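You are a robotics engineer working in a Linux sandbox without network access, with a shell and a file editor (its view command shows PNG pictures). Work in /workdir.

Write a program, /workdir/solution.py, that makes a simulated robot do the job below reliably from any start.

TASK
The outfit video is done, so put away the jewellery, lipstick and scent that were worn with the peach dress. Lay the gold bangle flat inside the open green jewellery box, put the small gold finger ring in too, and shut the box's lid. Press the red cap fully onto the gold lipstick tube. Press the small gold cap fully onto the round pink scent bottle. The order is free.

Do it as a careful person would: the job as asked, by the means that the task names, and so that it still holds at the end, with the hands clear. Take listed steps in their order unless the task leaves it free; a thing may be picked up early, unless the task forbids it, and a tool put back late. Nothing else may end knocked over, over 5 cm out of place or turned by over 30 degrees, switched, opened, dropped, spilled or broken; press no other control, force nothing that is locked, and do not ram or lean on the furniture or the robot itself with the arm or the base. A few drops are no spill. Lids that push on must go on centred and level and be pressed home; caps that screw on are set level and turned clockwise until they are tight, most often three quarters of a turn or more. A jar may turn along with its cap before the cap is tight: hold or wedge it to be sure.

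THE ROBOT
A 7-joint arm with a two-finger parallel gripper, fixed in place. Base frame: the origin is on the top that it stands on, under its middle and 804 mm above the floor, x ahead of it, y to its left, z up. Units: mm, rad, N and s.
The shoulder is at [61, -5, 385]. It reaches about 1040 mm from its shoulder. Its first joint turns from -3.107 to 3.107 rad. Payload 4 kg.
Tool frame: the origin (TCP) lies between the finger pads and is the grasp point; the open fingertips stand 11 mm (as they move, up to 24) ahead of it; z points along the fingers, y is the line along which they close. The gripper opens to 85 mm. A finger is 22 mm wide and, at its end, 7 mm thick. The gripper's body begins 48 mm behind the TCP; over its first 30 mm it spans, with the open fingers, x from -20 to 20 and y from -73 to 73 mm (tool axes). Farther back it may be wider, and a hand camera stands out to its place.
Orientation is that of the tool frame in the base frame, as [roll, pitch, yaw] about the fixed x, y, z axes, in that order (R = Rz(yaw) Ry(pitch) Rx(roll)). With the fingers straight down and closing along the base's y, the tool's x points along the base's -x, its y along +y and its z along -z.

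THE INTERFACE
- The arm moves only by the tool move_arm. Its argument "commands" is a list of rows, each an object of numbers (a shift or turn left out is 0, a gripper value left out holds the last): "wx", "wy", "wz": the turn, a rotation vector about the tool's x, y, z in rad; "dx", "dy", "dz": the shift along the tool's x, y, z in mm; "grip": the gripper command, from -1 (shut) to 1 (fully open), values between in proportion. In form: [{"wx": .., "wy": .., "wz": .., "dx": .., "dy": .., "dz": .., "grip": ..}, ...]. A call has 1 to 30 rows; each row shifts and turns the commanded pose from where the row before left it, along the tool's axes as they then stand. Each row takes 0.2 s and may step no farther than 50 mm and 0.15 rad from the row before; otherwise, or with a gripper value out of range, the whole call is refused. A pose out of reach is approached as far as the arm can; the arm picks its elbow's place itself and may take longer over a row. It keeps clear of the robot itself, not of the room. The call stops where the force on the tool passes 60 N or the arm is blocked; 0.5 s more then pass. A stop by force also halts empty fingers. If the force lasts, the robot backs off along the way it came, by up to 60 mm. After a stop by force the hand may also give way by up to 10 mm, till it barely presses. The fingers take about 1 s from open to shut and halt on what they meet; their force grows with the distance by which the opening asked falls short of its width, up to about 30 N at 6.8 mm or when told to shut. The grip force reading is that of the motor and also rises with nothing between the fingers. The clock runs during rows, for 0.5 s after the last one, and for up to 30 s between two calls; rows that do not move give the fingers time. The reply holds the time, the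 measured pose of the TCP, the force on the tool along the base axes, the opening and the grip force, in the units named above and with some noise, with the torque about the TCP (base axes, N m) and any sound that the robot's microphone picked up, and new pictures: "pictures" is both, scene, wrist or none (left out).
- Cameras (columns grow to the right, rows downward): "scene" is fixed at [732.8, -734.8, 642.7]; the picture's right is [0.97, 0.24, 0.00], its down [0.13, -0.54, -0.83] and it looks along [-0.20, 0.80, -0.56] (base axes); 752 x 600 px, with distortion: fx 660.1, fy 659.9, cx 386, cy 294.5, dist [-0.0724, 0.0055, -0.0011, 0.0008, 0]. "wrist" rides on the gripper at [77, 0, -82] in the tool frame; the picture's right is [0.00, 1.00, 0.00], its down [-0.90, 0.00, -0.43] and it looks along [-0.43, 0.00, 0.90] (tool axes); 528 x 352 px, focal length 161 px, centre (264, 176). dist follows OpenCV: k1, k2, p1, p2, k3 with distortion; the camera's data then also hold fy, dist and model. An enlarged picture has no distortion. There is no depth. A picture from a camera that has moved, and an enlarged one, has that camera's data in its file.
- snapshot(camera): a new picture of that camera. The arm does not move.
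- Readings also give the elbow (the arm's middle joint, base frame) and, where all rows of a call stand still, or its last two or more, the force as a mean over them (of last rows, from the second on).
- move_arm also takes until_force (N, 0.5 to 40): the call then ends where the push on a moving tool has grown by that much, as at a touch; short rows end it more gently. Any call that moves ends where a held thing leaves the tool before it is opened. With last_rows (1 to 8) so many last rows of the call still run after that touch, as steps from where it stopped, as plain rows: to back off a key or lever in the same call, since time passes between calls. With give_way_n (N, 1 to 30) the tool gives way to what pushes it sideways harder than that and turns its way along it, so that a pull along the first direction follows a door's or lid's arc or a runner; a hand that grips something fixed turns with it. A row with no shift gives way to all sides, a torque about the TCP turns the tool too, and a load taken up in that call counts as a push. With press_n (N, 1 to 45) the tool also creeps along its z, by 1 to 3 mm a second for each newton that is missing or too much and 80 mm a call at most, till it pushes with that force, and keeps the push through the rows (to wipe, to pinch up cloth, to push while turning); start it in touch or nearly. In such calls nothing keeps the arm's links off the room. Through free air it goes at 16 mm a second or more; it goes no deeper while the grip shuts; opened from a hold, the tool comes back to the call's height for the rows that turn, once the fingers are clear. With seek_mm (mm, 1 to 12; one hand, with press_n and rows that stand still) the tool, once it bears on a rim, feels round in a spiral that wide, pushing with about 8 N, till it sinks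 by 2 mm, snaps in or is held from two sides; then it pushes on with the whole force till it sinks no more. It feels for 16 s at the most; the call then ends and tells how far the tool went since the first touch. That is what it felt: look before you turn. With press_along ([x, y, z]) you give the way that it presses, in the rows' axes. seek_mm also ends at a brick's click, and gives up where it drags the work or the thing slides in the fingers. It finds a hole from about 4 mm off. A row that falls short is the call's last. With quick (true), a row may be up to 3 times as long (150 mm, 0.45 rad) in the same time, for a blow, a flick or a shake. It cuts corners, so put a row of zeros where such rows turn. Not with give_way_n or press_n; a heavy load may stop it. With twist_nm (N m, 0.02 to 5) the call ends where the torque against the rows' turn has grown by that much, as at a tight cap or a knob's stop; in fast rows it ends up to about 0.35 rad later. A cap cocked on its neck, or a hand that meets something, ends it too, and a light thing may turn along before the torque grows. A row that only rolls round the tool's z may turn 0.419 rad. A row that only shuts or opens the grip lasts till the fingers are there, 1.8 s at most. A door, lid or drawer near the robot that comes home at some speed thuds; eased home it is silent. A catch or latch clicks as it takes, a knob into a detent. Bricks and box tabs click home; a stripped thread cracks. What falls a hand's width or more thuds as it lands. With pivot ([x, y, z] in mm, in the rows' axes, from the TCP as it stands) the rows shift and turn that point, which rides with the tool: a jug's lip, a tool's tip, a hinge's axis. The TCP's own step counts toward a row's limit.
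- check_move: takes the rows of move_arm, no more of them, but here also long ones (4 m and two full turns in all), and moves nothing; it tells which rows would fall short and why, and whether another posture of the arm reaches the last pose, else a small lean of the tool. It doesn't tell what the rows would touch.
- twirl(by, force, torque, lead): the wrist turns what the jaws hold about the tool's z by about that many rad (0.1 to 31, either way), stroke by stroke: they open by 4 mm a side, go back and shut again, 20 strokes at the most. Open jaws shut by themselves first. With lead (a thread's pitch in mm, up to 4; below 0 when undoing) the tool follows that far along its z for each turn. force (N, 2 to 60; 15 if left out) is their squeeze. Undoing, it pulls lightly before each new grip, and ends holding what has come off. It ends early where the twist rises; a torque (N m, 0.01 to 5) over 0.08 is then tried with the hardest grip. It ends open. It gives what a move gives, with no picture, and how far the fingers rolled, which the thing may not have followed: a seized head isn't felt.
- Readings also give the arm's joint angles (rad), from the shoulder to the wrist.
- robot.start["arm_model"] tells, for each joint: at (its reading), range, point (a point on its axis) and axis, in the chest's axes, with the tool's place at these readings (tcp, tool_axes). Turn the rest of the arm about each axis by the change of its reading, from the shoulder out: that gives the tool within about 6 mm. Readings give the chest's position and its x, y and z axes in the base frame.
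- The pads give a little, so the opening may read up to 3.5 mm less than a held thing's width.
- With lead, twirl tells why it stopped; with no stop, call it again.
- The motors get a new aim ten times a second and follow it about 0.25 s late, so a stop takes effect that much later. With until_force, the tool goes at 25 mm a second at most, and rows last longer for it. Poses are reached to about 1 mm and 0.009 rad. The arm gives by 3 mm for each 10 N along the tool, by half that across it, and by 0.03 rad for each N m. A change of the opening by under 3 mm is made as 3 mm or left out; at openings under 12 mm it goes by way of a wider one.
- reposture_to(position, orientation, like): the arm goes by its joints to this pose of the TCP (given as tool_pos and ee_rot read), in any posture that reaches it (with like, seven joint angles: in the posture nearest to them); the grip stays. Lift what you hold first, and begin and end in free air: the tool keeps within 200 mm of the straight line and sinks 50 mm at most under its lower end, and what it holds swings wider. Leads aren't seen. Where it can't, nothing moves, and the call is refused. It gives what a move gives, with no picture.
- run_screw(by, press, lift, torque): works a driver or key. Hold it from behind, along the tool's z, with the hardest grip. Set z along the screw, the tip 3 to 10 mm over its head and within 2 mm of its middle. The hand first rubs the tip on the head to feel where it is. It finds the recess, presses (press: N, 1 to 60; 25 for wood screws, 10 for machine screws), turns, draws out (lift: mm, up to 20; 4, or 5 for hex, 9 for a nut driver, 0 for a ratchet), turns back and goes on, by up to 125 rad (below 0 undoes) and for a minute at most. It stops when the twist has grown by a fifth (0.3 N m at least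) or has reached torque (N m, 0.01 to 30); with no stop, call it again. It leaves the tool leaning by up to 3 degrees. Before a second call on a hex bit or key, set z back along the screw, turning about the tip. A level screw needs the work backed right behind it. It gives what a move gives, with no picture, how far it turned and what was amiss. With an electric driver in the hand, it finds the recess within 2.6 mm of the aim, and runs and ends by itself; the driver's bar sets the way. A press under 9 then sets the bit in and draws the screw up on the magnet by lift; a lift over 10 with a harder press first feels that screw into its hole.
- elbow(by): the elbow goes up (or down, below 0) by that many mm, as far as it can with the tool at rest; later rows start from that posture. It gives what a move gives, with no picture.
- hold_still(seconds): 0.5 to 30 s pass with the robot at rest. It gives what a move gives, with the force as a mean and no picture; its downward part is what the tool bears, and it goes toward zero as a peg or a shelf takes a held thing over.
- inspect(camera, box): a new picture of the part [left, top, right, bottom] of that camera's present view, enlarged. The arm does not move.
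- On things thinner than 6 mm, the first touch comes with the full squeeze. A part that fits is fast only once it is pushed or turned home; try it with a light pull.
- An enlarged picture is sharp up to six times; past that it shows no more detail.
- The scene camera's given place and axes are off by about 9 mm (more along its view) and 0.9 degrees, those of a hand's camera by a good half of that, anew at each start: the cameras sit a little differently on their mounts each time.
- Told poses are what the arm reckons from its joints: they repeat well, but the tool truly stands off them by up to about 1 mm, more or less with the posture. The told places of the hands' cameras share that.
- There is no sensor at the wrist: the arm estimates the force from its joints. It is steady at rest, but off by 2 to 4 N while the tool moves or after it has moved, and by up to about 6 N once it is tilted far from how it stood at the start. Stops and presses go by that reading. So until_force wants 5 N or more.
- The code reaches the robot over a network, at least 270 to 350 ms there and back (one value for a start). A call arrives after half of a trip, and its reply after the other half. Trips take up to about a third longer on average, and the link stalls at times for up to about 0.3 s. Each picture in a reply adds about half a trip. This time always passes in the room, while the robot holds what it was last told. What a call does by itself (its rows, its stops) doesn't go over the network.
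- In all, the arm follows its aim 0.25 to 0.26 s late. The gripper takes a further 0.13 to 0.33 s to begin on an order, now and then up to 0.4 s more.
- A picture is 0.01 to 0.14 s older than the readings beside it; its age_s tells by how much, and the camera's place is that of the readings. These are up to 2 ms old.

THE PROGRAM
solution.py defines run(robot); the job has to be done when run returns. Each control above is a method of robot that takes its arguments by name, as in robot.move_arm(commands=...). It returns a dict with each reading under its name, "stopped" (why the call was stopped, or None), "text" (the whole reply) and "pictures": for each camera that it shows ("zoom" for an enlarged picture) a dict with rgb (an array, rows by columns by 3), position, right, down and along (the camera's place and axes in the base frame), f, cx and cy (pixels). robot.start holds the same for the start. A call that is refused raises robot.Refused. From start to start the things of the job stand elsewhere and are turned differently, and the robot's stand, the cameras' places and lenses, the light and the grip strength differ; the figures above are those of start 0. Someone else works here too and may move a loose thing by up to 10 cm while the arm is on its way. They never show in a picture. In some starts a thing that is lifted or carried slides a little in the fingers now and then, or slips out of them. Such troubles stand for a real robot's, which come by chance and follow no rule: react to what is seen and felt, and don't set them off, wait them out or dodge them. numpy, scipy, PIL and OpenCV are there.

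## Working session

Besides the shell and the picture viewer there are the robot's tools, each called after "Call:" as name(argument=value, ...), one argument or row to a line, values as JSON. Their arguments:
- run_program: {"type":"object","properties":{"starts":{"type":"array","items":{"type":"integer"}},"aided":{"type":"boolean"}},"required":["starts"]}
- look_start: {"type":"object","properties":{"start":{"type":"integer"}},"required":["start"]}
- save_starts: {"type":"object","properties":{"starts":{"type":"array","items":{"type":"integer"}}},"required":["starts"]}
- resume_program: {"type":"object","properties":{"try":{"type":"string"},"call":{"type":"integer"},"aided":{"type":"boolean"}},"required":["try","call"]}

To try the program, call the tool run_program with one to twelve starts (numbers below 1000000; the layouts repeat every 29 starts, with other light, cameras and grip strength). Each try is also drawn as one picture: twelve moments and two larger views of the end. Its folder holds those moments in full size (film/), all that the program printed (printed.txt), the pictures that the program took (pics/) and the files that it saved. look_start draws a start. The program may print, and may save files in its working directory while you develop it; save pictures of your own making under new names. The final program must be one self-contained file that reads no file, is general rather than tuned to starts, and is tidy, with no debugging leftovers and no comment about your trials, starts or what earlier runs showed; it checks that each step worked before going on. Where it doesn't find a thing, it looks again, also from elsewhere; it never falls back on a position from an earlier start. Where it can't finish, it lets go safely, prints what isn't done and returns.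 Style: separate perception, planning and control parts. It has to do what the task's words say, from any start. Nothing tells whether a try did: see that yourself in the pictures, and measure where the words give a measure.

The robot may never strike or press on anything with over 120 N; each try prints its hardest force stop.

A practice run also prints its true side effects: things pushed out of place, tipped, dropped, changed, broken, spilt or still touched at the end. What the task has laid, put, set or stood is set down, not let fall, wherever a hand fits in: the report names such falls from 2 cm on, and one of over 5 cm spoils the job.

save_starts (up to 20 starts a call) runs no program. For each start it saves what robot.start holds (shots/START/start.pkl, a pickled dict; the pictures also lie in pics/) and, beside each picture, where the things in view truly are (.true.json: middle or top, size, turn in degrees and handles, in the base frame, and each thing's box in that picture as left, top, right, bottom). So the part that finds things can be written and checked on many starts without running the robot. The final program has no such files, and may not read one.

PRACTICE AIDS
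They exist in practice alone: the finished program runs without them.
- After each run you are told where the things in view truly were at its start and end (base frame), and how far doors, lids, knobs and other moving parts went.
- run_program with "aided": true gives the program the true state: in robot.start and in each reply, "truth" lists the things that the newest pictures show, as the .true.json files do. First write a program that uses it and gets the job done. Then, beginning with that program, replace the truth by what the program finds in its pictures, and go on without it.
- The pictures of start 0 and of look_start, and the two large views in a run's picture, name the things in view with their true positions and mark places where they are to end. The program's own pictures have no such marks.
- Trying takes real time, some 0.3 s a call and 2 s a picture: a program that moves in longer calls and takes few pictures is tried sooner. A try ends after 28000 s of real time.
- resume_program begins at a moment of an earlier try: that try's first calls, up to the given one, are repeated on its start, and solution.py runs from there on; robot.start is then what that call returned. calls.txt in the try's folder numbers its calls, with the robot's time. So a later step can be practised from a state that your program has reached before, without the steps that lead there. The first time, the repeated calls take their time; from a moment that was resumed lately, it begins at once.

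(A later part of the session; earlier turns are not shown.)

Call:
run_program(
  starts=[300,301,302,303,304,305,306,307,308,309,310,311],
)

```text
start 300: the program ran to its end; ended at 692 s after 490 calls; force stops 0; side effects: none; picture: runs/043_start300/film.png
truly, at the start (base frame, mm): bangle middle [746.0, -155.0, -1.0], turned 166.0 degrees; jewellery box top [529.0, 14.0, 2.0], turned 99.0 degrees; ring middle [581.0, -110.0, -2.0], turned -14.0 degrees; jewellery box middle [529.0, 14.0, 21.0], turned 99.0 degrees; jewellery box lid middle [518.0, 83.0, 105.0], turned to 100.0 degrees (shut 0.0, open 100.0); red lipstick middle [307.0, 119.0, 28.0], turned 126.0 degrees; rose scent bottle middle [895.0, -310.0, 31.0], turned -161.0 degrees; polish dauber middle [424.0, -99.0, 33.0], turned 135.0 degrees; polish lid middle [481.0, -170.0, 11.0], turned 135.0 degrees; polish tin middle [481.0, -170.0, 4.0], turned 135.0 degrees; shoe brush middle [371.0, -194.0, 16.0], turned 140.0 degrees; red lipstick cap middle [382.0, 212.0, 16.0], turned 135.0 degrees
truly, at the end (base frame, mm): jewellery box middle [528.0, 16.0, 21.0], turned 99.0 degrees; jewellery box lid middle [528.0, 13.0, 52.0], turned to -0.0 degrees (shut 0.0, open 100.0); red lipstick middle [307.0, 118.0, 28.0], turned 127.0 degrees; rose scent bottle middle [895.0, -310.0, 31.0], turned -161.0 degrees; rose scent cap middle [895.0, -310.0, 63.0], turned 150.0 degrees; right yoke tassel cord middle [804.0, -626.0, 1.0]; polish lid middle [481.0, -170.0, 11.0], turned 135.0 degrees; polish tin middle [481.0, -170.0, 4.0], turned 135.0 degrees; right neck tassel cord middle [770.0, -694.0, 1.0]; left neck tassel cord middle [734.0, -716.0, 1.0]
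truly, parts that move: jewellery box lid turns from 0 (shut) to 100 (open) degrees: 100 at the start, -0 to 100 on the way, -0 at the end
Setback: the red cap catches on the rim.
All done.

start 301: the program ran to its end; ended at 550 s after 352 calls; force stops 0; side effects: none; picture: runs/043_start301/film.png
truly, at the start (base frame, mm): bangle middle [718.0, -18.0, -1.0], turned -142.0 degrees; jewellery box top [404.0, 143.0, 2.0], turned -141.0 degrees; ring middle [713.0, -171.0, -2.0], turned -26.0 degrees; jewellery box middle [404.0, 143.0, 21.0], turned -141.0 degrees; jewellery box lid middle [351.0, 99.0, 105.0], turned to 100.0 degrees (shut 0.0, open 100.0); red lipstick middle [368.0, 347.0, 28.0], turned -170.0 degrees; rose scent bottle middle [800.0, -153.0, 31.0], turned -14.0 degrees; boot lace end middle [244.0, -377.0, 177.0]; boot lace end middle [189.0, -321.0, 177.0]; boot lace end middle [170.0, -295.0, 177.0]; laced boot middle [227.0, -342.0, 114.0], turned -135.0 degrees; polish lid middle [445.0, -134.0, 11.0], turned 135.0 degrees; shoe brush middle [336.0, -159.0, 16.0], turned 140.0 degrees; polish tin middle [445.0, -134.0, 4.0], turned 135.0 degrees; boot lace end middle [115.0, -240.0, 177.0]; polish dauber middle [389.0, -64.0, 33.0], turned 135.0 degrees
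truly, at the end (base frame, mm): jewellery box middle [401.0, 140.0, 21.0], turned -141.0 degrees; jewellery box lid middle [403.0, 143.0, 52.0], turned to -0.0 degrees (shut 0.0, open 100.0); red lipstick middle [368.0, 347.0, 28.0], turned -170.0 degrees; rose scent bottle middle [800.0, -153.0, 31.0], turned -14.0 degrees; polish lid middle [445.0, -134.0, 11.0], turned 135.0 degrees; polish dauber middle [389.0, -64.0, 33.0], turned 135.0 degrees; polish tin middle [445.0, -134.0, 4.0], turned 135.0 degrees; rose scent cap middle [800.0, -153.0, 63.0], turned 90.0 degrees; shoe brush middle [336.0, -159.0, 16.0], turned 140.0 degrees
truly, parts that move: jewellery box lid turns from 0 (shut) to 100 (open) degrees: 100 at the start, -0 to 100 on the way, -0 at the end; third bench drawer slides from 0 (shut) to 340 (open) mm: -0 at the start, -0 to -0 on the way, -0 at the end; fourth bench drawer slides from 0 (shut) to 340 (open) mm: 0 at the start, 0 to 0 on the way, 0 at the end; second bench drawer slides from 0 (shut) to 340 (open) mm: 0 at the start, 0 to 0 on the way, 0 at the end
Setback: the arm stopped in row 12: the held thing left the tool; the commanded pose is now the measured one.
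Setback: the fingers met the lid.
All done.

start 302: the program ran to its end; ended at 511 s after 298 calls; force stops 0; side effects: none; picture: runs/043_start302/film.png
truly, at the start (base frame, mm): bangle middle [672.0, 397.0, 3.0], turned -96.0 degrees; jewellery box top [371.0, 370.0, 6.0], turned -35.0 degrees; ring middle [648.0, 216.0, 2.0], turned -66.0 degrees; jewellery box middle [371.0, 370.0, 25.0], turned -35.0 degrees; jewellery box lid middle [428.0, 330.0, 109.0], turned to 100.0 degrees (shut 0.0, open 100.0); red lipstick middle [189.0, 213.0, 32.0], turned 59.0 degrees; rose scent bottle middle [920.0, 421.0, 35.0], turned -178.0 degrees; polish lid middle [410.0, 120.0, 15.0], turned 180.0 degrees; polish tin middle [410.0, 120.0, 8.0], turned 180.0 degrees; polish dauber middle [320.0, 130.0, 37.0], turned 180.0 degrees; shoe brush middle [350.0, 25.0, 20.0], turned -175.0 degrees; rose scent cap middle [760.0, 380.0, 11.0], turned 180.0 degrees; third bench drawer middle [388.0, 242.0, -127.0], slid to -0.0 (shut 0.0, open 340.0)
truly, at the end (base frame, mm): jewellery box middle [373.0, 368.0, 25.0], turned -36.0 degrees; jewellery box lid middle [370.0, 370.0, 56.0], turned to -0.0 degrees (shut 0.0, open 100.0); red lipstick middle [189.0, 213.0, 32.0], turned 58.0 degrees; rose scent bottle middle [920.0, 421.0, 35.0], turned -178.0 degrees; rose scent cap middle [920.0, 421.0, 67.0], turned -135.0 degrees; second bench drawer middle [893.0, 242.0, -127.0], slid to 0.0 (shut 0.0, open 340.0); right yoke tassel cord middle [961.0, 25.0, 5.0]; right neck tassel cord middle [985.0, -46.0, 5.0]
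truly, parts that move: jewellery box lid turns from 0 (shut) to 100 (open) degrees: 100 at the start, -0 to 100 on the way, -0 at the end; third bench drawer slides from 0 (shut) to 340 (open) mm: -0 at the start, -0 to -0 on the way, -0 at the end; second bench drawer slides from 0 (shut) to 340 (open) mm: 0 at the start, 0 to 0 on the way, 0 at the end; fourth bench drawer slides from 0 (shut) to 340 (open) mm: 0 at the start, 0 to 0 on the way, 0 at the end
All done.

start 303: the program ran to its end; ended at 459 s after 299 calls; force stops 0; side effects: none; picture: runs/043_start303/film.png
truly, at the start (base frame, mm): bangle middle [607.0, -169.0, -1.0], turned -139.0 degrees; jewellery box top [583.0, 7.0, 2.0], turned 169.0 degrees; ring middle [770.0, -114.0, -2.0], turned 45.0 degrees; jewellery box middle [583.0, 7.0, 21.0], turned 169.0 degrees; jewellery box lid middle [515.0, 21.0, 105.0], turned to 100.0 degrees (shut 0.0, open 100.0); red lipstick middle [238.0, 326.0, 28.0], turned -35.0 degrees; rose scent bottle middle [847.0, -379.0, 31.0], turned -153.0 degrees; boot lace end middle [209.0, -412.0, 177.0]; boot lace end middle [154.0, -357.0, 177.0]; boot lace end middle [135.0, -331.0, 177.0]; glass spray middle [42.0, -339.0, 553.0], turned 135.0 degrees; laced boot middle [192.0, -377.0, 114.0], turned -135.0 degrees; laced boot middle [114.0, -292.0, 114.0], turned -135.0 degrees; shoe brush middle [301.0, -194.0, 16.0], turned 140.0 degrees; polish lid middle [410.0, -170.0, 11.0], turned 135.0 degrees; polish tin middle [410.0, -170.0, 4.0], turned 135.0 degrees
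truly, at the end (base frame, mm): jewellery box middle [581.0, 8.0, 21.0], turned 168.0 degrees; jewellery box lid middle [585.0, 7.0, 52.0], turned to -0.0 degrees (shut 0.0, open 100.0); red lipstick middle [239.0, 326.0, 28.0], turned -35.0 degrees; rose scent bottle middle [846.0, -379.0, 31.0], turned -153.0 degrees; rose scent cap middle [846.0, -379.0, 63.0], turned 94.0 degrees; right yoke tassel cord middle [733.0, -626.0, 1.0]; right neck tassel cord middle [700.0, -694.0, 1.0]; left neck tassel cord middle [663.0, -716.0, 1.0]; polish lid middle [410.0, -170.0, 11.0], turned 135.0 degrees; polish tin middle [410.0, -170.0, 4.0], turned 135.0 degrees; left yoke tassel cord middle [599.0, -752.0, 1.0]
truly, parts that move: jewellery box lid turns from 0 (shut) to 100 (open) degrees: 100 at the start, -0 to 100 on the way, -0 at the end; fourth bench drawer slides from 0 (shut) to 340 (open) mm: 0 at the start, 0 to 0 on the way, 0 at the end; third bench drawer slides from 0 (shut) to 340 (open) mm: -0 at the start, -0 to -0 on the way, -0 at the end
All done.

start 304: the program ran to its end; ended at 1337 s after 692 calls; force stops 0; side effects: none; picture: runs/043_start304/film.png
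truly, at the start (base frame, mm): bangle middle [800.0, -308.0, -1.0], turned -71.0 degrees; jewellery box top [616.0, -91.0, 2.0], turned -126.0 degrees; ring middle [619.0, -317.0, -2.0], turned 123.0 degrees; jewellery box middle [616.0, -91.0, 21.0], turned -126.0 degrees; jewellery box lid middle [576.0, -148.0, 105.0], turned to 100.0 degrees (shut 0.0, open 100.0); red lipstick middle [150.0, 332.0, 28.0], turned -72.0 degrees; rose scent bottle middle [659.0, -253.0, 31.0], turned 48.0 degrees; red lipstick cap middle [240.0, 212.0, 16.0], turned 135.0 degrees
truly, at the end (base frame, mm): bangle middle [634.0, -107.0, 5.0], turned -129.0 degrees; jewellery box top [616.0, -91.0, 2.0], turned -126.0 degrees; ring middle [619.0, -317.0, -2.0], turned 123.0 degrees; jewellery box middle [616.0, -91.0, 21.0], turned -126.0 degrees; jewellery box lid middle [576.0, -148.0, 105.0], turned to 100.0 degrees (shut 0.0, open 100.0); red lipstick middle [149.0, 333.0, 28.0], turned -72.0 degrees; rose scent bottle middle [659.0, -254.0, 31.0], turned 49.0 degrees; rose scent cap middle [659.0, -254.0, 63.0], turned -179.0 degrees; polish lid middle [339.0, -170.0, 11.0], turned 135.0 degrees; polish tin middle [339.0, -170.0, 4.0], turned 135.0 degrees; polish dauber middle [283.0, -99.0, 33.0], turned 135.0 degrees; shoe brush middle [230.0, -194.0, 16.0], turned 140.0 degrees
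truly, parts that move: jewellery box lid turns from 0 (shut) to 100 (open) degrees: 100 at the start, 100 to 100 on the way, 100 at the end; fourth bench drawer slides from 0 (shut) to 340 (open) mm: 0 at the start, 0 to 0 on the way, 0 at the end; second bench drawer slides from 0 (shut) to 340 (open) mm: 0 at the start, 0 to 0 on the way, 0 at the end; third bench drawer slides from 0 (shut) to 340 (open) mm: -0 at the start, -0 to -0 on the way, -0 at the end
Setback: the hand camera could not be calibrated.
Setback: the hand camera could not be calibrated.
Setback: the hand camera could not be calibrated.
Setback: the hand camera could not be calibrated.
Setback: the bangle is not where it was.
Setback: the bangle is not where it was.
Setback: the ring is not where it was.
Setback: the ring is not where it was.
Setback: the ring is not where it was.
Setback: the ring is not where it was.
Setback: the ring is not where it was.
Setback: the ring is not where it was.
Setback: the ring is not where it was.
Setback: the ring is not where it was.
Setback: the ring is not where it was.
Setback: the ring is not where it was.
Setback: the ring is not where it was.
Setback: the ring is not where it was.
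Not done: the ring is not in the box; the lid is not shut.

start 305: the program ran to its end; ended at 979 s after 567 calls; force stops 0; side effects: ring was let fall 5 cm into its place; picture: runs/043_start305/film.png
truly, at the start (base frame, mm): bangle middle [479.0, -89.0, 3.0], turned 107.0 degrees; ring middle [616.0, -69.0, 2.0], turned -79.0 degrees; jewellery box middle [661.0, 49.0, 25.0], turned -108.0 degrees; jewellery box lid middle [640.0, -17.0, 109.0], turned to 100.0 degrees (shut 0.0, open 100.0); red lipstick middle [828.0, 30.0, 32.0], turned 166.0 degrees; rose scent bottle middle [468.0, 3.0, 35.0], turned 6.0 degrees; rose scent cap middle [290.0, -80.0, 11.0], turned 0.0 degrees
truly, at the end (base frame, mm): jewellery box top [662.0, 46.0, 6.0], turned -108.0 degrees; jewellery box middle [662.0, 46.0, 25.0], turned -108.0 degrees; jewellery box lid middle [663.0, 50.0, 56.0], turned to -0.0 degrees (shut 0.0, open 100.0); red lipstick middle [832.0, 33.0, 32.0], turned 163.0 degrees; rose scent bottle middle [468.0, 3.0, 35.0], turned 7.0 degrees; rose scent cap middle [468.0, 3.0, 67.0], turned 40.0 degrees; polish lid middle [640.0, 180.0, 15.0], turned 0.0 degrees; polish tin middle [640.0, 180.0, 8.0], turned 0.0 degrees; red lipstick cap middle [832.0, 33.0, 49.0], turned 59.0 degrees; polish dauber middle [730.0, 170.0, 37.0], turned 0.0 degrees
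truly, parts that move: jewellery box lid turns from 0 (shut) to 100 (open) degrees: 100 at the start, -0 to 100 on the way, -0 at the end; third bench drawer slides from 0 (shut) to 340 (open) mm: -0 at the start, -0 to -0 on the way, -0 at the end; second bench drawer slides from 0 (shut) to 340 (open) mm: 0 at the start, 0 to 0 on the way, 0 at the end; fourth bench drawer slides from 0 (shut) to 340 (open) mm: 0 at the start, 0 to 0 on the way, 0 at the end
Setback: the arm stopped in row 9: the held thing left the tool; the commanded pose is now the measured one.
Setback: the arm stopped in row 9: the held thing left the tool; the commanded pose is now the measured one.
Setback: the arm stopped in row 2: the held thing left the tool; the commanded pose is now the measured one.
Setback: the arm stopped in row 7: the held thing left the tool; the commanded pose is now the measured one.
All done.

start 306: the program ran to its end; ended at 479 s after 295 calls; force stops 0; side effects: none; picture: runs/043_start306/film.png
truly, at the start (base frame, mm): bangle middle [612.0, -212.0, -1.0], turned -43.0 degrees; jewellery box top [400.0, -10.0, 2.0], turned -49.0 degrees; ring middle [595.0, -71.0, -2.0], turned 77.0 degrees; jewellery box middle [400.0, -10.0, 21.0], turned -49.0 degrees; jewellery box lid middle [446.0, -62.0, 105.0], turned to 100.0 degrees (shut 0.0, open 100.0); red lipstick middle [301.0, 98.0, 28.0], turned -5.0 degrees; rose scent bottle middle [687.0, -342.0, 31.0], turned -99.0 degrees; red lipstick cap middle [240.0, 212.0, 16.0], turned 135.0 degrees; polish dauber middle [283.0, -99.0, 33.0], turned 135.0 degrees; polish lid middle [339.0, -170.0, 11.0], turned 135.0 degrees; polish tin middle [339.0, -170.0, 4.0], turned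 135.0 degrees
truly, at the end (base frame, mm): jewellery box middle [401.0, -12.0, 21.0], turned -49.0 degrees; jewellery box lid middle [399.0, -9.0, 52.0], turned to -0.0 degrees (shut 0.0, open 100.0); red lipstick middle [301.0, 99.0, 28.0], turned -5.0 degrees; rose scent bottle middle [687.0, -342.0, 31.0], turned -99.0 degrees; rose scent cap middle [687.0, -342.0, 63.0], turned 121.0 degrees; right yoke tassel cord middle [662.0, -626.0, 1.0]; second bench drawer middle [767.0, -424.0, -131.0], slid to 0.0 (shut 0.0, open 340.0); polish lid middle [339.0, -170.0, 11.0], turned 135.0 degrees; polish tin middle [339.0, -170.0, 4.0], turned 135.0 degrees; right neck tassel cord middle [629.0, -694.0, 1.0]; left neck tassel cord middle [592.0, -716.0, 1.0]; polish dauber middle [283.0, -99.0, 33.0], turned 135.0 degrees; shoe brush middle [230.0, -194.0, 16.0], turned 140.0 degrees; third bench drawer middle [410.0, -67.0, -131.0], slid to -0.0 (shut 0.0, open 340.0); left yoke tassel cord middle [529.0, -752.0, 1.0]
truly, parts that move: jewellery box lid turns from 0 (shut) to 100 (open) degrees: 100 at the start, 0 to 100 on the way, -0 at the end; second bench drawer slides from 0 (shut) to 340 (open) mm: 0 at the start, 0 to 0 on the way, 0 at the end; third bench drawer slides from 0 (shut) to 340 (open) mm: -0 at the start, -0 to -0 on the way, -0 at the end; fourth bench drawer slides from 0 (shut) to 340 (open) mm: 0 at the start, 0 to 0 on the way, 0 at the end
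All done.

start 307: the program ran to its end; ended at 513 s after 305 calls; force stops 0; side effects: none; picture: runs/043_start307/film.png
truly, at the start (base frame, mm): bangle middle [744.0, -25.0, -1.0], turned 62.0 degrees; jewellery box top [563.0, 120.0, 2.0], turned -60.0 degrees; ring middle [573.0, -255.0, -2.0], turned -23.0 degrees; jewellery box middle [563.0, 120.0, 21.0], turned -60.0 degrees; jewellery box lid middle [598.0, 60.0, 105.0], turned to 100.0 degrees (shut 0.0, open 100.0); red lipstick middle [322.0, 192.0, 28.0], turned 2.0 degrees; rose scent bottle middle [808.0, -331.0, 31.0], turned -119.0 degrees; boot lace end middle [280.0, -412.0, 177.0]; boot lace end middle [224.0, -357.0, 177.0]; boot lace end middle [205.0, -331.0, 177.0]; boot lace end middle [150.0, -275.0, 177.0]; glass spray middle [113.0, -339.0, 553.0], turned 135.0 degrees; laced boot middle [263.0, -377.0, 114.0], turned -135.0 degrees; laced boot middle [185.0, -292.0, 114.0], turned -135.0 degrees; body butter jar middle [7.0, -233.0, 443.0], turned 135.0 degrees; glass spray trigger middle [139.0, -365.0, 643.0], turned to -0.0 degrees (shut 0.0, open 20.0)
truly, at the end (base frame, mm): jewellery box middle [565.0, 121.0, 21.0], turned -59.0 degrees; jewellery box lid middle [563.0, 124.0, 52.0], turned to -0.0 degrees (shut 0.0, open 100.0); red lipstick middle [323.0, 192.0, 28.0], turned 2.0 degrees; rose scent bottle middle [808.0, -331.0, 31.0], turned -120.0 degrees; polish lid middle [481.0, -170.0, 11.0], turned 135.0 degrees; polish dauber middle [424.0, -99.0, 33.0], turned 135.0 degrees; polish tin middle [481.0, -170.0, 4.0], turned 135.0 degrees; shoe brush middle [371.0, -194.0, 16.0], turned 140.0 degrees; boot lace end middle [280.0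, -412.0, 177.0]; boot lace end middle [224.0, -357.0, 177.0]; boot lace end middle [205.0, -331.0, 177.0]; boot lace end middle [150.0, -275.0, 177.0]; laced boot middle [263.0, -377.0, 114.0], turned -135.0 degrees; rose scent cap middle [808.0, -331.0, 63.0], turned 105.0 degrees
truly, parts that move: jewellery box lid turns from 0 (shut) to 100 (open) degrees: 100 at the start, 0 to 100 on the way, -0 at the end; glass spray trigger turns from 0 (shut) to 20 (open) degrees: -0 at the start, -0 to -0 on the way, -0 at the end; fourth bench drawer slides from 0 (shut) to 340 (open) mm: 0 at the start, 0 to 0 on the way, 0 at the end; third bench drawer slides from 0 (shut) to 340 (open) mm: -0 at the start, -0 to -0 on the way, -0 at the end; second bench drawer slides from 0 (shut) to 340 (open) mm: 0 at the start, 0 to 0 on the way, 0 at the end
All done.

start 308: the program ran to its end; ended at 544 s after 335 calls; force stops 0; side effects: none; picture: runs/043_start308/film.png
truly, at the start (base frame, mm): bangle middle [762.0, -322.0, 3.0], turned 51.0 degrees; jewellery box top [453.0, 99.0, 6.0], turned 66.0 degrees; ring middle [383.0, -122.0, 2.0], turned -100.0 degrees; jewellery box middle [453.0, 99.0, 25.0], turned 66.0 degrees; jewellery box lid middle [481.0, 162.0, 109.0], turned to 100.0 degrees (shut 0.0, open 100.0); red lipstick middle [337.0, -17.0, 32.0], turned 12.0 degrees; rose scent bottle middle [774.0, -468.0, 35.0], turned 30.0 degrees; polish lid middle [410.0, -240.0, 15.0], turned 135.0 degrees; polish tin middle [410.0, -240.0, 8.0], turned 135.0 degrees; boot lace end middle [209.0, -483.0, 181.0]; polish dauber middle [354.0, -170.0, 37.0], turned 135.0 degrees; shoe brush middle [301.0, -265.0, 20.0], turned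 140.0 degrees; boot lace end middle [154.0, -427.0, 181.0]; boot lace end middle [135.0, -401.0, 181.0]; boot lace end middle [79.0, -346.0, 181.0]; laced boot middle [192.0, -448.0, 118.0], turned -135.0 degrees
truly, at the end (base frame, mm): jewellery box middle [454.0, 101.0, 25.0], turned 67.0 degrees; jewellery box lid middle [453.0, 98.0, 56.0], turned to -0.0 degrees (shut 0.0, open 100.0); red lipstick middle [337.0, -16.0, 32.0], turned 12.0 degrees; rose scent bottle middle [774.0, -468.0, 35.0], turned 30.0 degrees; rose scent cap middle [774.0, -468.0, 67.0], turned 138.0 degrees; right yoke tassel cord middle [733.0, -696.0, 5.0]; right neck tassel cord middle [700.0, -764.0, 5.0]; left neck tassel cord middle [663.0, -787.0, 5.0]; left yoke tassel cord middle [599.0, -823.0, 5.0]; polish lid middle [410.0, -240.0, 15.0], turned 135.0 degrees; polish tin middle [410.0, -240.0, 8.0], turned 135.0 degrees
truly, parts that move: jewellery box lid turns from 0 (shut) to 100 (open) degrees: 100 at the start, 0 to 100 on the way, -0 at the end; third bench drawer slides from 0 (shut) to 340 (open) mm: -0 at the start, -0 to -0 on the way, -0 at the end; fourth bench drawer slides from 0 (shut) to 340 (open) mm: 0 at the start, 0 to 0 on the way, 0 at the end
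Setback: the arm stopped in row 13: the held thing left the tool; the commanded pose is now the measured one.
All done.

start 309: the program ran to its end; ended at 634 s after 355 calls; force stops 0; side effects: glass spray was pushed out of place; picture: runs/043_start309/film.png
truly, at the start (base frame, mm): bangle middle [687.0, -229.0, -1.0], turned -112.0 degrees; jewellery box top [413.0, 163.0, 2.0], turned -53.0 degrees; ring middle [508.0, -177.0, -2.0], turned 93.0 degrees; jewellery box middle [413.0, 163.0, 21.0], turned -53.0 degrees; jewellery box lid middle [454.0, 107.0, 105.0], turned to 100.0 degrees (shut 0.0, open 100.0); red lipstick middle [547.0, 119.0, 28.0], turned 96.0 degrees; rose scent bottle middle [652.0, -95.0, 31.0], turned 31.0 degrees; red lipstick cap middle [311.0, 212.0, 16.0], turned 135.0 degrees
truly, at the end (base frame, mm): jewellery box middle [414.0, 160.0, 21.0], turned -53.0 degrees; jewellery box lid middle [411.0, 163.0, 52.0], turned to -0.0 degrees (shut 0.0, open 100.0); red lipstick middle [547.0, 119.0, 28.0], turned 96.0 degrees; rose scent bottle middle [652.0, -95.0, 31.0], turned 31.0 degrees; rose scent cap middle [652.0, -95.0, 63.0], turned 59.0 degrees; red lipstick cap middle [547.0, 119.0, 45.0], turned 75.0 degrees; polish dauber middle [354.0, -99.0, 33.0], turned 135.0 degrees; polish lid middle [410.0, -170.0, 11.0], turned 135.0 degrees; polish tin middle [410.0, -170.0, 4.0], turned 135.0 degrees
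truly, parts that move: jewellery box lid turns from 0 (shut) to 100 (open) degrees: 100 at the start, -0 to 100 on the way, -0 at the end; third bench drawer slides from 0 (shut) to 340 (open) mm: -0 at the start, -0 to -0 on the way, -0 at the end; second bench drawer slides from 0 (shut) to 340 (open) mm: 0 at the start, 0 to 0 on the way, 0 at the end; fourth bench drawer slides from 0 (shut) to 340 (open) mm: 0 at the start, 0 to 0 on the way, 0 at the end
Setback: the arm stopped in row 23: the arm was blocked (upper arm on something outside); the commanded pose is now the measured one.
All done.

start 310: the program ran to its end; ended at 521 s after 330 calls; force stops 0; side effects: none; picture: runs/043_start310/film.png
truly, at the start (base frame, mm): bangle middle [531.0, -136.0, -1.0], turned -82.0 degrees; jewellery box top [333.0, 97.0, 2.0], turned 55.0 degrees; ring middle [586.0, -281.0, -2.0], turned -15.0 degrees; jewellery box middle [333.0, 97.0, 21.0], turned 55.0 degrees; jewellery box lid middle [373.0, 154.0, 105.0], turned to 100.0 degrees (shut 0.0, open 100.0); red lipstick middle [167.0, 242.0, 28.0], turned 20.0 degrees; rose scent bottle middle [717.0, -327.0, 31.0], turned -77.0 degrees; polish lid middle [339.0, -170.0, 11.0], turned 135.0 degrees; polish tin middle [339.0, -170.0, 4.0], turned 135.0 degrees; polish dauber middle [283.0, -99.0, 33.0], turned 135.0 degrees; shoe brush middle [230.0, -194.0, 16.0], turned 140.0 degrees; boot lace end middle [138.0, -412.0, 177.0]; rose scent cap middle [771.0, -233.0, 7.0], turned 135.0 degrees
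truly, at the end (base frame, mm): jewellery box middle [334.0, 99.0, 21.0], turned 55.0 degrees; jewellery box lid middle [332.0, 96.0, 52.0], turned to -0.0 degrees (shut 0.0, open 100.0); red lipstick middle [168.0, 242.0, 28.0], turned 20.0 degrees; rose scent bottle middle [717.0, -327.0, 31.0], turned -77.0 degrees; rose scent cap middle [717.0, -327.0, 63.0], turned 121.0 degrees; right yoke tassel cord middle [662.0, -626.0, 1.0]; polish lid middle [339.0, -170.0, 11.0], turned 135.0 degrees; polish tin middle [339.0, -170.0, 4.0], turned 135.0 degrees; right neck tassel cord middle [629.0, -694.0, 1.0]; left neck tassel cord middle [592.0, -716.0, 1.0]; polish dauber middle [283.0, -99.0, 33.0], turned 135.0 degrees
truly, parts that move: jewellery box lid turns from 0 (shut) to 100 (open) degrees: 100 at the start, 0 to 100 on the way, -0 at the end; fourth bench drawer slides from 0 (shut) to 340 (open) mm: 0 at the start, 0 to 0 on the way, 0 at the end; third bench drawer slides from 0 (shut) to 340 (open) mm: -0 at the start, -0 to -0 on the way, -0 at the end
Setback: the arm stopped in row 13: the held thing left the tool; the commanded pose is now the measured one.
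All done.

start 311: the program ran to its end; ended at 482 s after 300 calls; force stops 0; side effects: none; picture: runs/043_start311/film.png
truly, at the start (base frame, mm): bangle middle [660.0, -181.0, -1.0], turned 180.0 degrees; jewellery box top [368.0, 110.0, 2.0], turned 42.0 degrees; ring middle [535.0, -95.0, -2.0], turned -10.0 degrees; jewellery box middle [368.0, 110.0, 21.0], turned 42.0 degrees; jewellery box lid middle [419.0, 157.0, 105.0], turned to 100.0 degrees (shut 0.0, open 100.0); red lipstick middle [321.0, -62.0, 28.0], turned 104.0 degrees; rose scent bottle middle [827.0, -449.0, 31.0], turned 35.0 degrees; polish lid middle [375.0, -205.0, 11.0], turned 135.0 degrees; polish tin middle [375.0, -205.0, 4.0], turned 135.0 degrees; polish dauber middle [318.0, -134.0, 33.0], turned 135.0 degrees; shoe brush middle [265.0, -230.0, 16.0], turned 140.0 degrees; rose scent cap middle [806.0, -269.0, 7.0], turned 135.0 degrees; boot lace end middle [174.0, -447.0, 177.0]
truly, at the end (base frame, mm): jewellery box middle [368.0, 113.0, 21.0], turned 43.0 degrees; jewellery box lid middle [365.0, 110.0, 52.0], turned to -0.0 degrees (shut 0.0, open 100.0); red lipstick middle [321.0, -62.0, 28.0], turned 104.0 degrees; rose scent bottle middle [827.0, -450.0, 31.0], turned 35.0 degrees; rose scent cap middle [827.0, -450.0, 63.0], turned 90.0 degrees; right yoke tassel cord middle [698.0, -661.0, 1.0]; right neck tassel cord middle [664.0, -729.0, 1.0]; left neck tassel cord middle [628.0, -751.0, 1.0]; left yoke tassel cord middle [564.0, -787.0, 1.0]; polish lid middle [375.0, -205.0, 11.0], turned 135.0 degrees
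truly, parts that move: jewellery box lid turns from 0 (shut) to 100 (open) degrees: 100 at the start, -0 to 100 on the way, -0 at the end; fourth bench drawer slides from 0 (shut) to 340 (open) mm: 0 at the start, 0 to 0 on the way, 0 at the end; third bench drawer slides from 0 (shut) to 340 (open) mm: -0 at the start, -0 to -0 on the way, -0 at the end
All done.
```

```bash
cd /workdir && cat runs/043_start309/printed.txt; head -30 runs/043_start309/calls.txt | cut -c1-200; grep -n -i "block" runs/043_start309/calls.txt | cut -c1-300; wc -l src/*.py
```

```text
Setback: the arm stopped in row 23: the arm was blocked (upper arm on something outside); the commanded pose is now the measured one.
All done.
1 0.2 s inspect
2 0.7 s inspect
3 1.2 s inspect
4 1.7 s inspect
5 15.1 s move_arm
6 21.1 s move_arm
7 21.4 s inspect
8 22.9 s inspect
9 27.0 s move_arm
10 27.3 s inspect
11 27.8 s inspect
12 31.2 s move_arm
13 31.5 s inspect
14 32.0 s inspect
15 35.3 s move_arm
16 35.6 s inspect
17 36.1 s inspect
18 41.8 s move_arm
19 42.1 s inspect
20 42.6 s inspect
21 45.4 s move_arm
22 45.7 s inspect
23 46.2 s inspect
24 50.0 s move_arm
25 50.3 s inspect
26 50.8 s inspect
27 57.2 s move_arm
28 57.5 s inspect
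29 60.1 s move_arm
30 60.5 s inspect
    24 src/a_head.py
   231 src/b_shapes.py
   283 src/c_vision.py
   248 src/d_cameras.py
   607 src/e_planning.py
   122 src/f_control.py
   575 src/g_job.py
  2090 total
```

View /workdir/runs/043_start309/film.png

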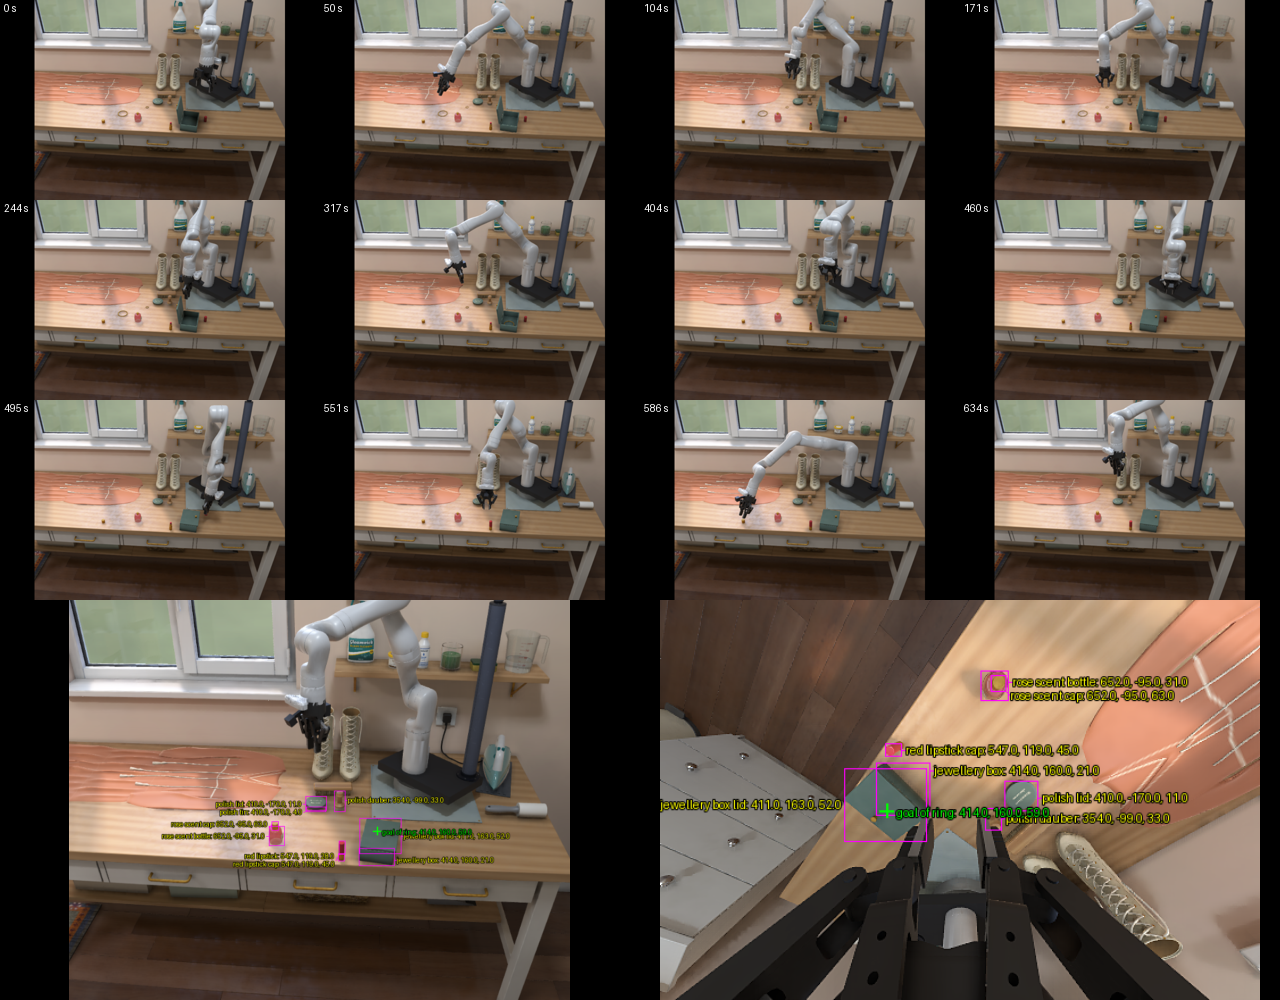

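View /workdir/runs/043_start304/film.png

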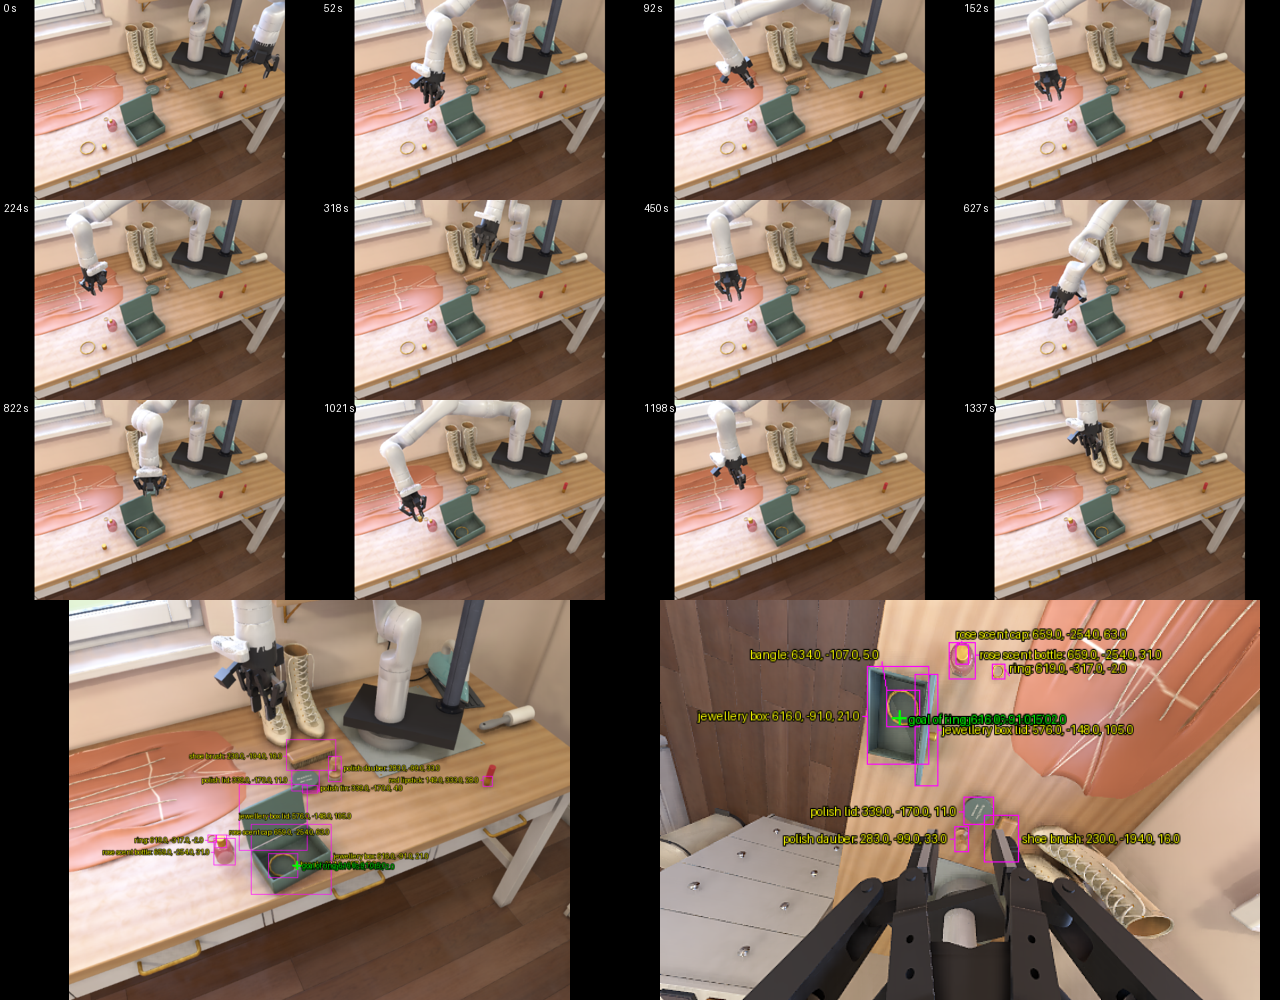

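```bash
cd /workdir && cat src/a_head.py src/d_cameras.py src/f_control.py
```

```text
"""Put the bangle and the ring into the jewellery box, shut it, and cap the lipstick and the scent.

Parts: shapes and geometry, perception, planning, control, and the job that ties them together.
Units are mm, rad and N; places are in the base frame unless a name says otherwise.
"""
import copy
import itertools
from contextlib import suppress
from dataclasses import dataclass, replace
from functools import cached_property, lru_cache

import cv2
import numpy as np
from scipy.optimize import least_squares
from scipy.spatial import ConvexHull, cKDTree
from scipy.spatial.transform import Rotation

UP = np.array([0.0, 0.0, 1.0])


class Setback(Exception):
    """A step did not work out; the job looks again and retries."""


def guesses_for(name, z, lids=(LID_OPEN,)):
    """The attitudes in which a thing may stand on a surface at height z."""
    if name == BOX:
        return [Thing(name, level(UP * z, yaw), lid) for yaw in np.radians(np.arange(0, 360, 15)) for lid in lids]
    return [Thing(name, level(UP * z))]


def fallen_guesses(name, z, box):
    """The attitudes in which a thing may have come to rest after a fall; `box` is the box, if near."""
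    def resting(R, height):
        thing = Thing(name, Pose(np.zeros(3), R))
        return thing.shifted(UP * (height - thing.points()[:, 2].min()))

    if name in SOCKETS:
        attitudes = [np.eye(3)] + [turn(bearing(yaw) * np.pi / 2) for yaw in np.radians(np.arange(0, 180, 15))]
        heights = (0, BOX_FLOOR if box.lid > LID_SHUT else LID_TOP) if box else (0,)
        return [resting(R, z + height) for R in attitudes for height in heights]
    guesses = [resting(np.eye(3), z + height) for height in (0, BOX_FLOOR, 16, 27, 38, BOX_HEIGHT)]
    if box:
        guesses += [resting(turn(box.pose.R @ bearing(side) * lean), z + BOX_FLOOR / 2)
                    for side in np.radians((0, 90, 180, 270)) for lean in (0.65, 1.0)]
    return guesses


def within_reach(point, margin=0.0):
    """Whether a place lies on the part of the table that the arm works on."""
    distance = flat_distance(point, SHOULDER)
    slack = margin / max(distance, 1.0)
    return 140 - margin < distance < 1090 + margin and -0.9 - slack < azimuth(point) < 2.15 + slack


def unexplained(view, others):
    """The view's colour maps without what the other things account for."""
    colours = {colour: likeness.copy() for colour, likeness in view.colours.items()}
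    for other in others:
        if view.pose.local(other.points())[:, 2].min() > 20:
            spread = 2 * int(np.ceil(4 * view.f / view.depth(other.middle))) + 1
            for colour, mask in paint(view, other, np.zeros(2), tuple(view.size)).items():
                colours[colour][cv2.dilate(mask.astype(np.uint8), np.ones((spread, spread))) > 0] = 0
    return colours


def candidates(view, guesses, others, allowed=within_reach):
    """Where a thing may be in a view, the likeliest place first."""
    return [thing for score, thing in detect(view, unexplained(view, others), guesses, allowed) if score > 0.3]


def survey(view, z):
    """For each thing its candidates in one view; each thing's best accounts for its colours."""
    found = {}
    for name in SHAPES:
        found[name] = candidates(view, guesses_for(name, z), [things[0] for things in found.values() if things])
    return found


def skew_of(view, things):
    """By how much, over its focal length, a view shows the things beside where they are."""
    shifts = []
    for thing in things:
        score, matched = match(view, view.colours, thing, int(35 * view.f / view.depth(thing.middle)))
        if score > 0.4:
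            shifts.append(view.project(matched.middle) - view.project(thing.middle))
    return np.median(shifts, axis=0) / view.f if shifts else None


def displaced(view, thing, others):
    """The thing at another place nearby, if a view plainly shows it there rather than at its own; else None."""
    colours, scale = unexplained(view, others), view.f / view.depth(thing.middle)
    (here, _), (there, moved) = (match(view, colours, thing, int(reach * scale)) for reach in (12, 115))
    return moved if there > max(0.36, here + 0.22) and flat_distance(moved.middle, thing.middle) < 130 else None


def screens_of(things):
    """Point sets of the box's walls and lid, which may hide other things."""
    return [screen for thing in things if thing.name == BOX for screen in thing.screens()]


def shown_share(view, screens, points):
    """The share of the points that a view would show past the screens."""
    hulls = [cv2.convexHull(view.project(screen).astype(np.float32)) for screen in screens]
    pixels = view.project(points)
    free = [all(cv2.pointPolygonTest(hull, pixel, False) < 0 for hull in hulls) for pixel in pixels.tolist()]
    return np.mean(view.contains(pixels) & free)


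def rate(views, thing, others, slack, height_slack, tilt_slack=0.0, support=0.5):
    """The thing fitted to the views near where it is thought to be, and a merit that is over 0 if it is there.

    `support` is the share of a small thing's outline that has to be seen.
    """
    view = views[-1]
    reach = int(slack * view.f / view.depth(thing.middle)) + 1
    score, matched = match(view, unexplained(view, others), thing, reach)
    if thing.name == BOX:
        result = fit(views, matched, (8, 8, height_slack, 0, 0, 0.1, 0.1), 10)
        return min(result.support - 0.4, score - 0.25), result.thing
    freedom = (4, 4, height_slack, tilt_slack, tilt_slack, 0.2 * (abs(thing.axis[2]) < 0.95))
    result = fit(views, matched if score > 0.25 else thing, freedom, 3, screens_of(others))
    return min(3 * (result.support - support), result.support + score - 0.85), result.thing


def confirm(views, thing, others, slack, height_slack, support=0.55):
    """The thing fitted to the views; None if they do not show it near where it is thought to be."""
    merit, fitted = rate(views, thing, others, slack, height_slack, support=support)
    return fitted if merit > 0 else None


def is_unmoved(view, thing, screens, tolerance):
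    """Whether what the view shows of a thing past the screens lies where it should."""
    result = fit([view], thing, (2, 2, 0.5, 0, 0, 0.02 * (thing.name == BOX)), 1.5 * tolerance, screens)
    is_seen = result.support > (0.3 if thing.name == BOX else 0.45)
    return is_seen and flat_distance(result.thing.middle, thing.middle) < tolerance


def hollowness(view, cap, height):
    """How much darker the end of a cap at that height is in its middle than at its rim, and how squarely it is seen."""
    def brightness(*radii):
        pixels = view.project(cap.pose.apply(lathe(*((radius, height) for radius in radii))))[None].astype(np.float32)
        return np.median(cv2.remap(view.rgb.max(axis=2), pixels[..., 0], pixels[..., 1], cv2.INTER_LINEAR))

    toward = view.pose.p - cap.middle
    facing = cap.axis @ toward / np.linalg.norm(toward) * (1 if height else -1)
    return 1 - brightness(3, 5, 6.5) / (max(brightness(cap.radius - 0.7), brightness(cap.radius - 1.2)) + 1.0), facing


def interpret(views, place, guesses, others):
    """How a fallen thing lies near a place, of all the guesses; None if none fits the views."""
    def rated(guess):
        height_slack, tilt_slack = (3, 0.2) if guess.name in HOOPS else (0.5, 0)
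        placed = views[-1].slid(guess.shifted(place - guess.middle), guess.middle[2])
        return rate(views, placed, others, 12, height_slack, tilt_slack)

    merit, thing = max(map(rated, guesses), key=lambda pair: pair[0])
    if merit <= 0:
        return None
    if thing.name in HOOPS and thing.axis[2] > np.cos(0.14):
        thing = Thing(thing.name, level(thing.middle - UP * thing.height / 2))
    if thing.name in SOCKETS:
        ends = [(*hollowness(view, thing, height), height) for view in views for height in (0, thing.height)]
        hollow, _, height = max(ends, key=lambda end: end[1])
        if (hollow > 0.25) == (height > 0):
            thing = thing.nudged(np.concatenate([np.zeros(3), np.pi * thing.pose.R[:, 0], [0]]))
    return thing


def outline_shift(view, thing, other):
    """How far apart the outlines of a thing at two poses are, across the line of sight."""
    ways = np.array([bearing(angle)[:2] for angle in np.linspace(0, 2 * np.pi, 12, endpoint=False)])
    first, second = ((view.project(each.points()) @ ways.T).max(0) for each in (thing, other))
    return np.abs(first - second).max() * view.depth(thing.middle) / view.f


def clutter_in(view, z, known, hand):
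    """Places on the table at which the view shows edges that neither the known things nor the hand explain."""
    scale = view.f / max(view.pose.p[2] - z, 50)
    light = np.log(cv2.GaussianBlur(view.rgb.astype(np.float32), (0, 0), max(1.0, 1.2 * scale)) + 12)
    slope = np.hypot(*np.gradient(light, axis=(0, 1))).max(axis=2) * scale
    explained = np.zeros(slope.shape, np.uint8)
    for thing in known:
        if view.pose.local(thing.points())[:, 2].min() > 20:
            for mask in paint(view, thing, np.zeros(2), tuple(view.size)).values():
                explained[mask] = 1
    for point in hand[view.pose.local(hand)[:, 2] > 20]:
        pixel = np.round(view.project(point)).astype(int).tolist()
        cv2.circle(explained, pixel, int(view.f * 5 / view.depth(point)), 1, -1)
    spread = 2 * int(7 * scale) + 1
    rows, columns = np.nonzero((slope > 0.035) & (cv2.dilate(explained, np.ones((spread, spread))) == 0))
    every = max(1, len(rows) // 1500)
    places = [view.at_height(pixel, z) for pixel in zip(columns[::every], rows[::every])]
    return np.array([place[:2] for place in places if place is not None]).reshape(-1, 2)


def table_edge(clutter, places):
    """The longest line of clutter near the places that has them all on one side, as a frame whose x points out."""
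    best, edge = 20, None
    for angle in np.radians(np.arange(360)):
        frame = level(max(places, key=lambda place: place @ bearing(angle)), angle)
        out, along = ((clutter - frame.p[:2]) @ frame.R[:2, :2]).T
        counts, steps, _ = np.histogram2d(out, along, (np.arange(10, 200, 8), np.arange(-1200, 1200, 20)))
        lengths = np.count_nonzero(counts, axis=1) - steps[:-1] / 20
        if lengths.max() > best:
            best, edge = lengths.max(), frame.shifted(bearing(angle) * steps[lengths.argmax()])
    return edge


def solve_mount(sightings, point):
    """From (view, pixel) pairs of one point: how the camera sits off its told pose, the point, the misses."""
    spread = np.array([30, 30, 10, 5, 5, 8, 0.01, 0.01, 0.01])

    def unpack(values):
        shift, place, twist = np.split(values * spread, 3)
        return Pose(place, turn(twist)), point + shift

    def misses(values):
        mount, moved = unpack(values)
        return np.array([(view.placed(view.pose @ mount).project(moved) - pixel) * view.depth(point) / view.f
                         for view, pixel in sightings])

    values = np.zeros(9)
    for tolerance in (2.0, 0.3):
        values = least_squares(lambda v: np.append(misses(v) / tolerance, v), values, loss="cauchy").x
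    return *unpack(values), np.linalg.norm(misses(values), axis=1)


class Cameras:
    """Takes pictures and hands them on as Views, with the hand camera's measured mount allowed for."""

    def __init__(self, robot):
        self.robot = robot
        self.whole = {name: View.of(picture) for name, picture in robot.start["pictures"].items()}
        self.told_seat = tool_pose(robot.start).inverse() @ self.whole["wrist"].pose
        self.mount = ORIGIN
        self.scene_skew = None

    @property
    def seat(self):
        """The hand camera's pose in the tool frame."""
        return self.told_seat @ self.mount

    def prospect(self, tool):
        """The hand camera's whole field of view with the tool at a pose, for planning."""
        return self.whole["wrist"].placed(tool @ self.seat)

    def enlarged(self, camera, corner, size):
        box = [int(value) for value in (*corner, *(corner + size))]
        view = View.of(self.robot.inspect(camera=camera, box=box)["pictures"]["zoom"])
        return view.placed(view.pose @ self.mount) if camera == "wrist" else view

    def overview(self, camera):
        """All that a camera sees, in finer detail than its plain picture."""
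        whole = self.whole[camera].size
        part = np.round(whole * 0.55).astype(int)
        corners = itertools.product(*((0, rest) for rest in whole - part))
        return View.joined([self.enlarged(camera, np.array(corner), part) for corner in corners])

    def glance(self):
        """The scene camera's plain picture, with its measured skew allowed for."""
        view = View.of(self.robot.snapshot(camera="scene")["pictures"]["scene"])
        return View(view.rgb, view.pose, view.f, view.centre + self.scene_skew * view.f)

    def close_up(self, tool, point, radius):
        """The hand camera's view of a ball about a point, with the tool standing at `tool`."""
        whole = self.prospect(tool)
        share = np.clip(2.3 * whole.f * radius / max(whole.depth(point), 20) / whole.size[1], 1 / 6, 1)
        size = np.round(whole.size * share).astype(int)
        return self.enlarged("wrist", np.clip(np.round(whole.project(point) - size / 2), 0, whole.size - size), size)


# ======================================================================================
# Control
# ======================================================================================

TOUCH = 7.0               # the least push that the arm's force reading tells from its own errors
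SEATING_PRESS = 12.0      # on a cap that has snapped
PRESS_LIMIT = 38.0


class Arm:
    """Moves the tool. Every move is reckoned from the pose last measured."""

    def __init__(self, robot):
        self.robot = robot
        self.reading = robot.start

    @property
    def pose(self):
        return tool_pose(self.reading)

    @property
    def twist(self):
        """The hand's twist, counted past a half turn the way that the wrist is wound."""
        joints = self.reading["joint angles"]
        wound = joints[4] + joints[6]
        twist = twist_of(self.pose)
        return twist - 2 * np.pi * np.sign(twist) if abs(twist) > 2 and twist * wound < 0 else twist

    @property
    def opening(self):
        return self.reading["grip_width"]

    @property
    def push(self):
        """The force with which things push the tool up."""
        return self.reading["ft_force"][2]

    @property
    def sound(self):
        return str(self.reading.get("heard") or "")

    def follow(self, poses, step=45.0, **options):
        """Go through the poses in turn; tells why the arm stopped early, or None."""
        rows, last = [], self.pose
        for pose in poses:
            for point in between(last, pose, step):
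                shift, swing = last.local(point.p), Rotation.from_matrix(last.R.T @ point.R).as_rotvec()
                rows.append(dict(zip(("dx", "dy", "dz", "wx", "wy", "wz"), map(float, (*shift, *swing)))))
                last = point
        for first in range(0, len(rows), 30):
            self.reading = self.robot.move_arm(commands=rows[first:first + 30], **options)
            if self.reading["stopped"]:
                return self.reading["stopped"]
        return None

    def go(self, poses, step=45.0):
        """Go through poses in free air."""
        stopped = self.follow(poses, step)
        if not stopped and 3 < np.linalg.norm(self.pose.p - poses[-1].p) < 40:
            stopped = self.follow(poses[-1:], step)
        if stopped:
            raise Setback(f"the arm {stopped}")
        if np.linalg.norm(self.pose.p - poses[-1].p) > 12:
            raise Setback("the arm fell short")

    def rise(self, by):
        if by > 0.5:
            self.follow([self.pose.shifted(UP * by)], 20)

    def settle(self, goal, tolerance, tries=5):
        """Correct the tool's place until it is level with the goal to within the tolerance."""
        for _ in range(tries):
            if flat_distance(self.pose.p, goal.p) < tolerance and abs(self.pose.p[2] - goal.p[2]) < 1.2 \
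                    and angle_between(self.pose.R, goal.R) < 0.012:
                break
            self.go([goal])

    def feel(self, goal, step=5.0):
        """Go toward a pose until something is touched; tells whether it was."""
        return self.follow([goal], step, until_force=TOUCH) is not None

    def unwind(self):
        """Go high up and into the posture that the planning takes for granted: elbow up, wrist not flipped."""
        joints = self.reading["joint angles"]
        if abs(joints[2]) < 0.5 and abs(joints[4]) < 0.7 and joints[5] > 0:
            return
        self.follow([self.pose.shifted(UP * max(0, 340 - self.pose.p[2]))])
        angle = float(np.clip(azimuth(self.pose.p), -0.4, 1.3))
        with suppress(self.robot.Refused):
            self.reading = self.robot.reposture_to(position=table_place(EASY_DISTANCE, angle, 360).tolist(),
                                                   orientation=[np.pi, 0.0, angle],
                                                   like=[angle, 0.45, 0.0, 1.45, 0.0, 1.25, 0.0])

    def grip(self, opening):
        self.reading = self.robot.move_arm(commands=[{"grip": float(np.clip(opening / 42.5 - 1, -1, 1))}])

    def step_down(self, line, depth):
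        """Move the aim down by `depth`, and sideways back onto the upright line through a pose."""
        pose = self.pose
        shift = np.append(np.clip(line.p[:2] - pose.p[:2], -1.5, 1.5), -depth)
        return self.follow([Pose(pose.p + shift, line.R)])

    def press(self, line, rim, home):
        """Push down along an upright line; `rim` and `home` are the tool's heights with the cap at those places.

        Tells how it ended: "home" at a snap, "rim" where the cap caught on the rim, or "stuck".
        """
        idle, outcome, heights = self.push, "stuck", [np.inf] * 3
        for _ in range(50):
            z, force = self.pose.p[2], self.push - idle
            heights.append(z)
            if "snap" in self.sound:
                outcome = "home"
            if z > rim - 3 and (force > TOUCH or heights[-4] - z < 1.0):
                return "rim"
            if force > (SEATING_PRESS if outcome == "home" else PRESS_LIMIT) or z < home - 5:
                break
            if self.step_down(line, 1.6 if z > rim - 3 or z < home + 4 else 3.0):
                break
        self.rise(0.3 * max(0, self.push - idle - 3))
        return outcome
```

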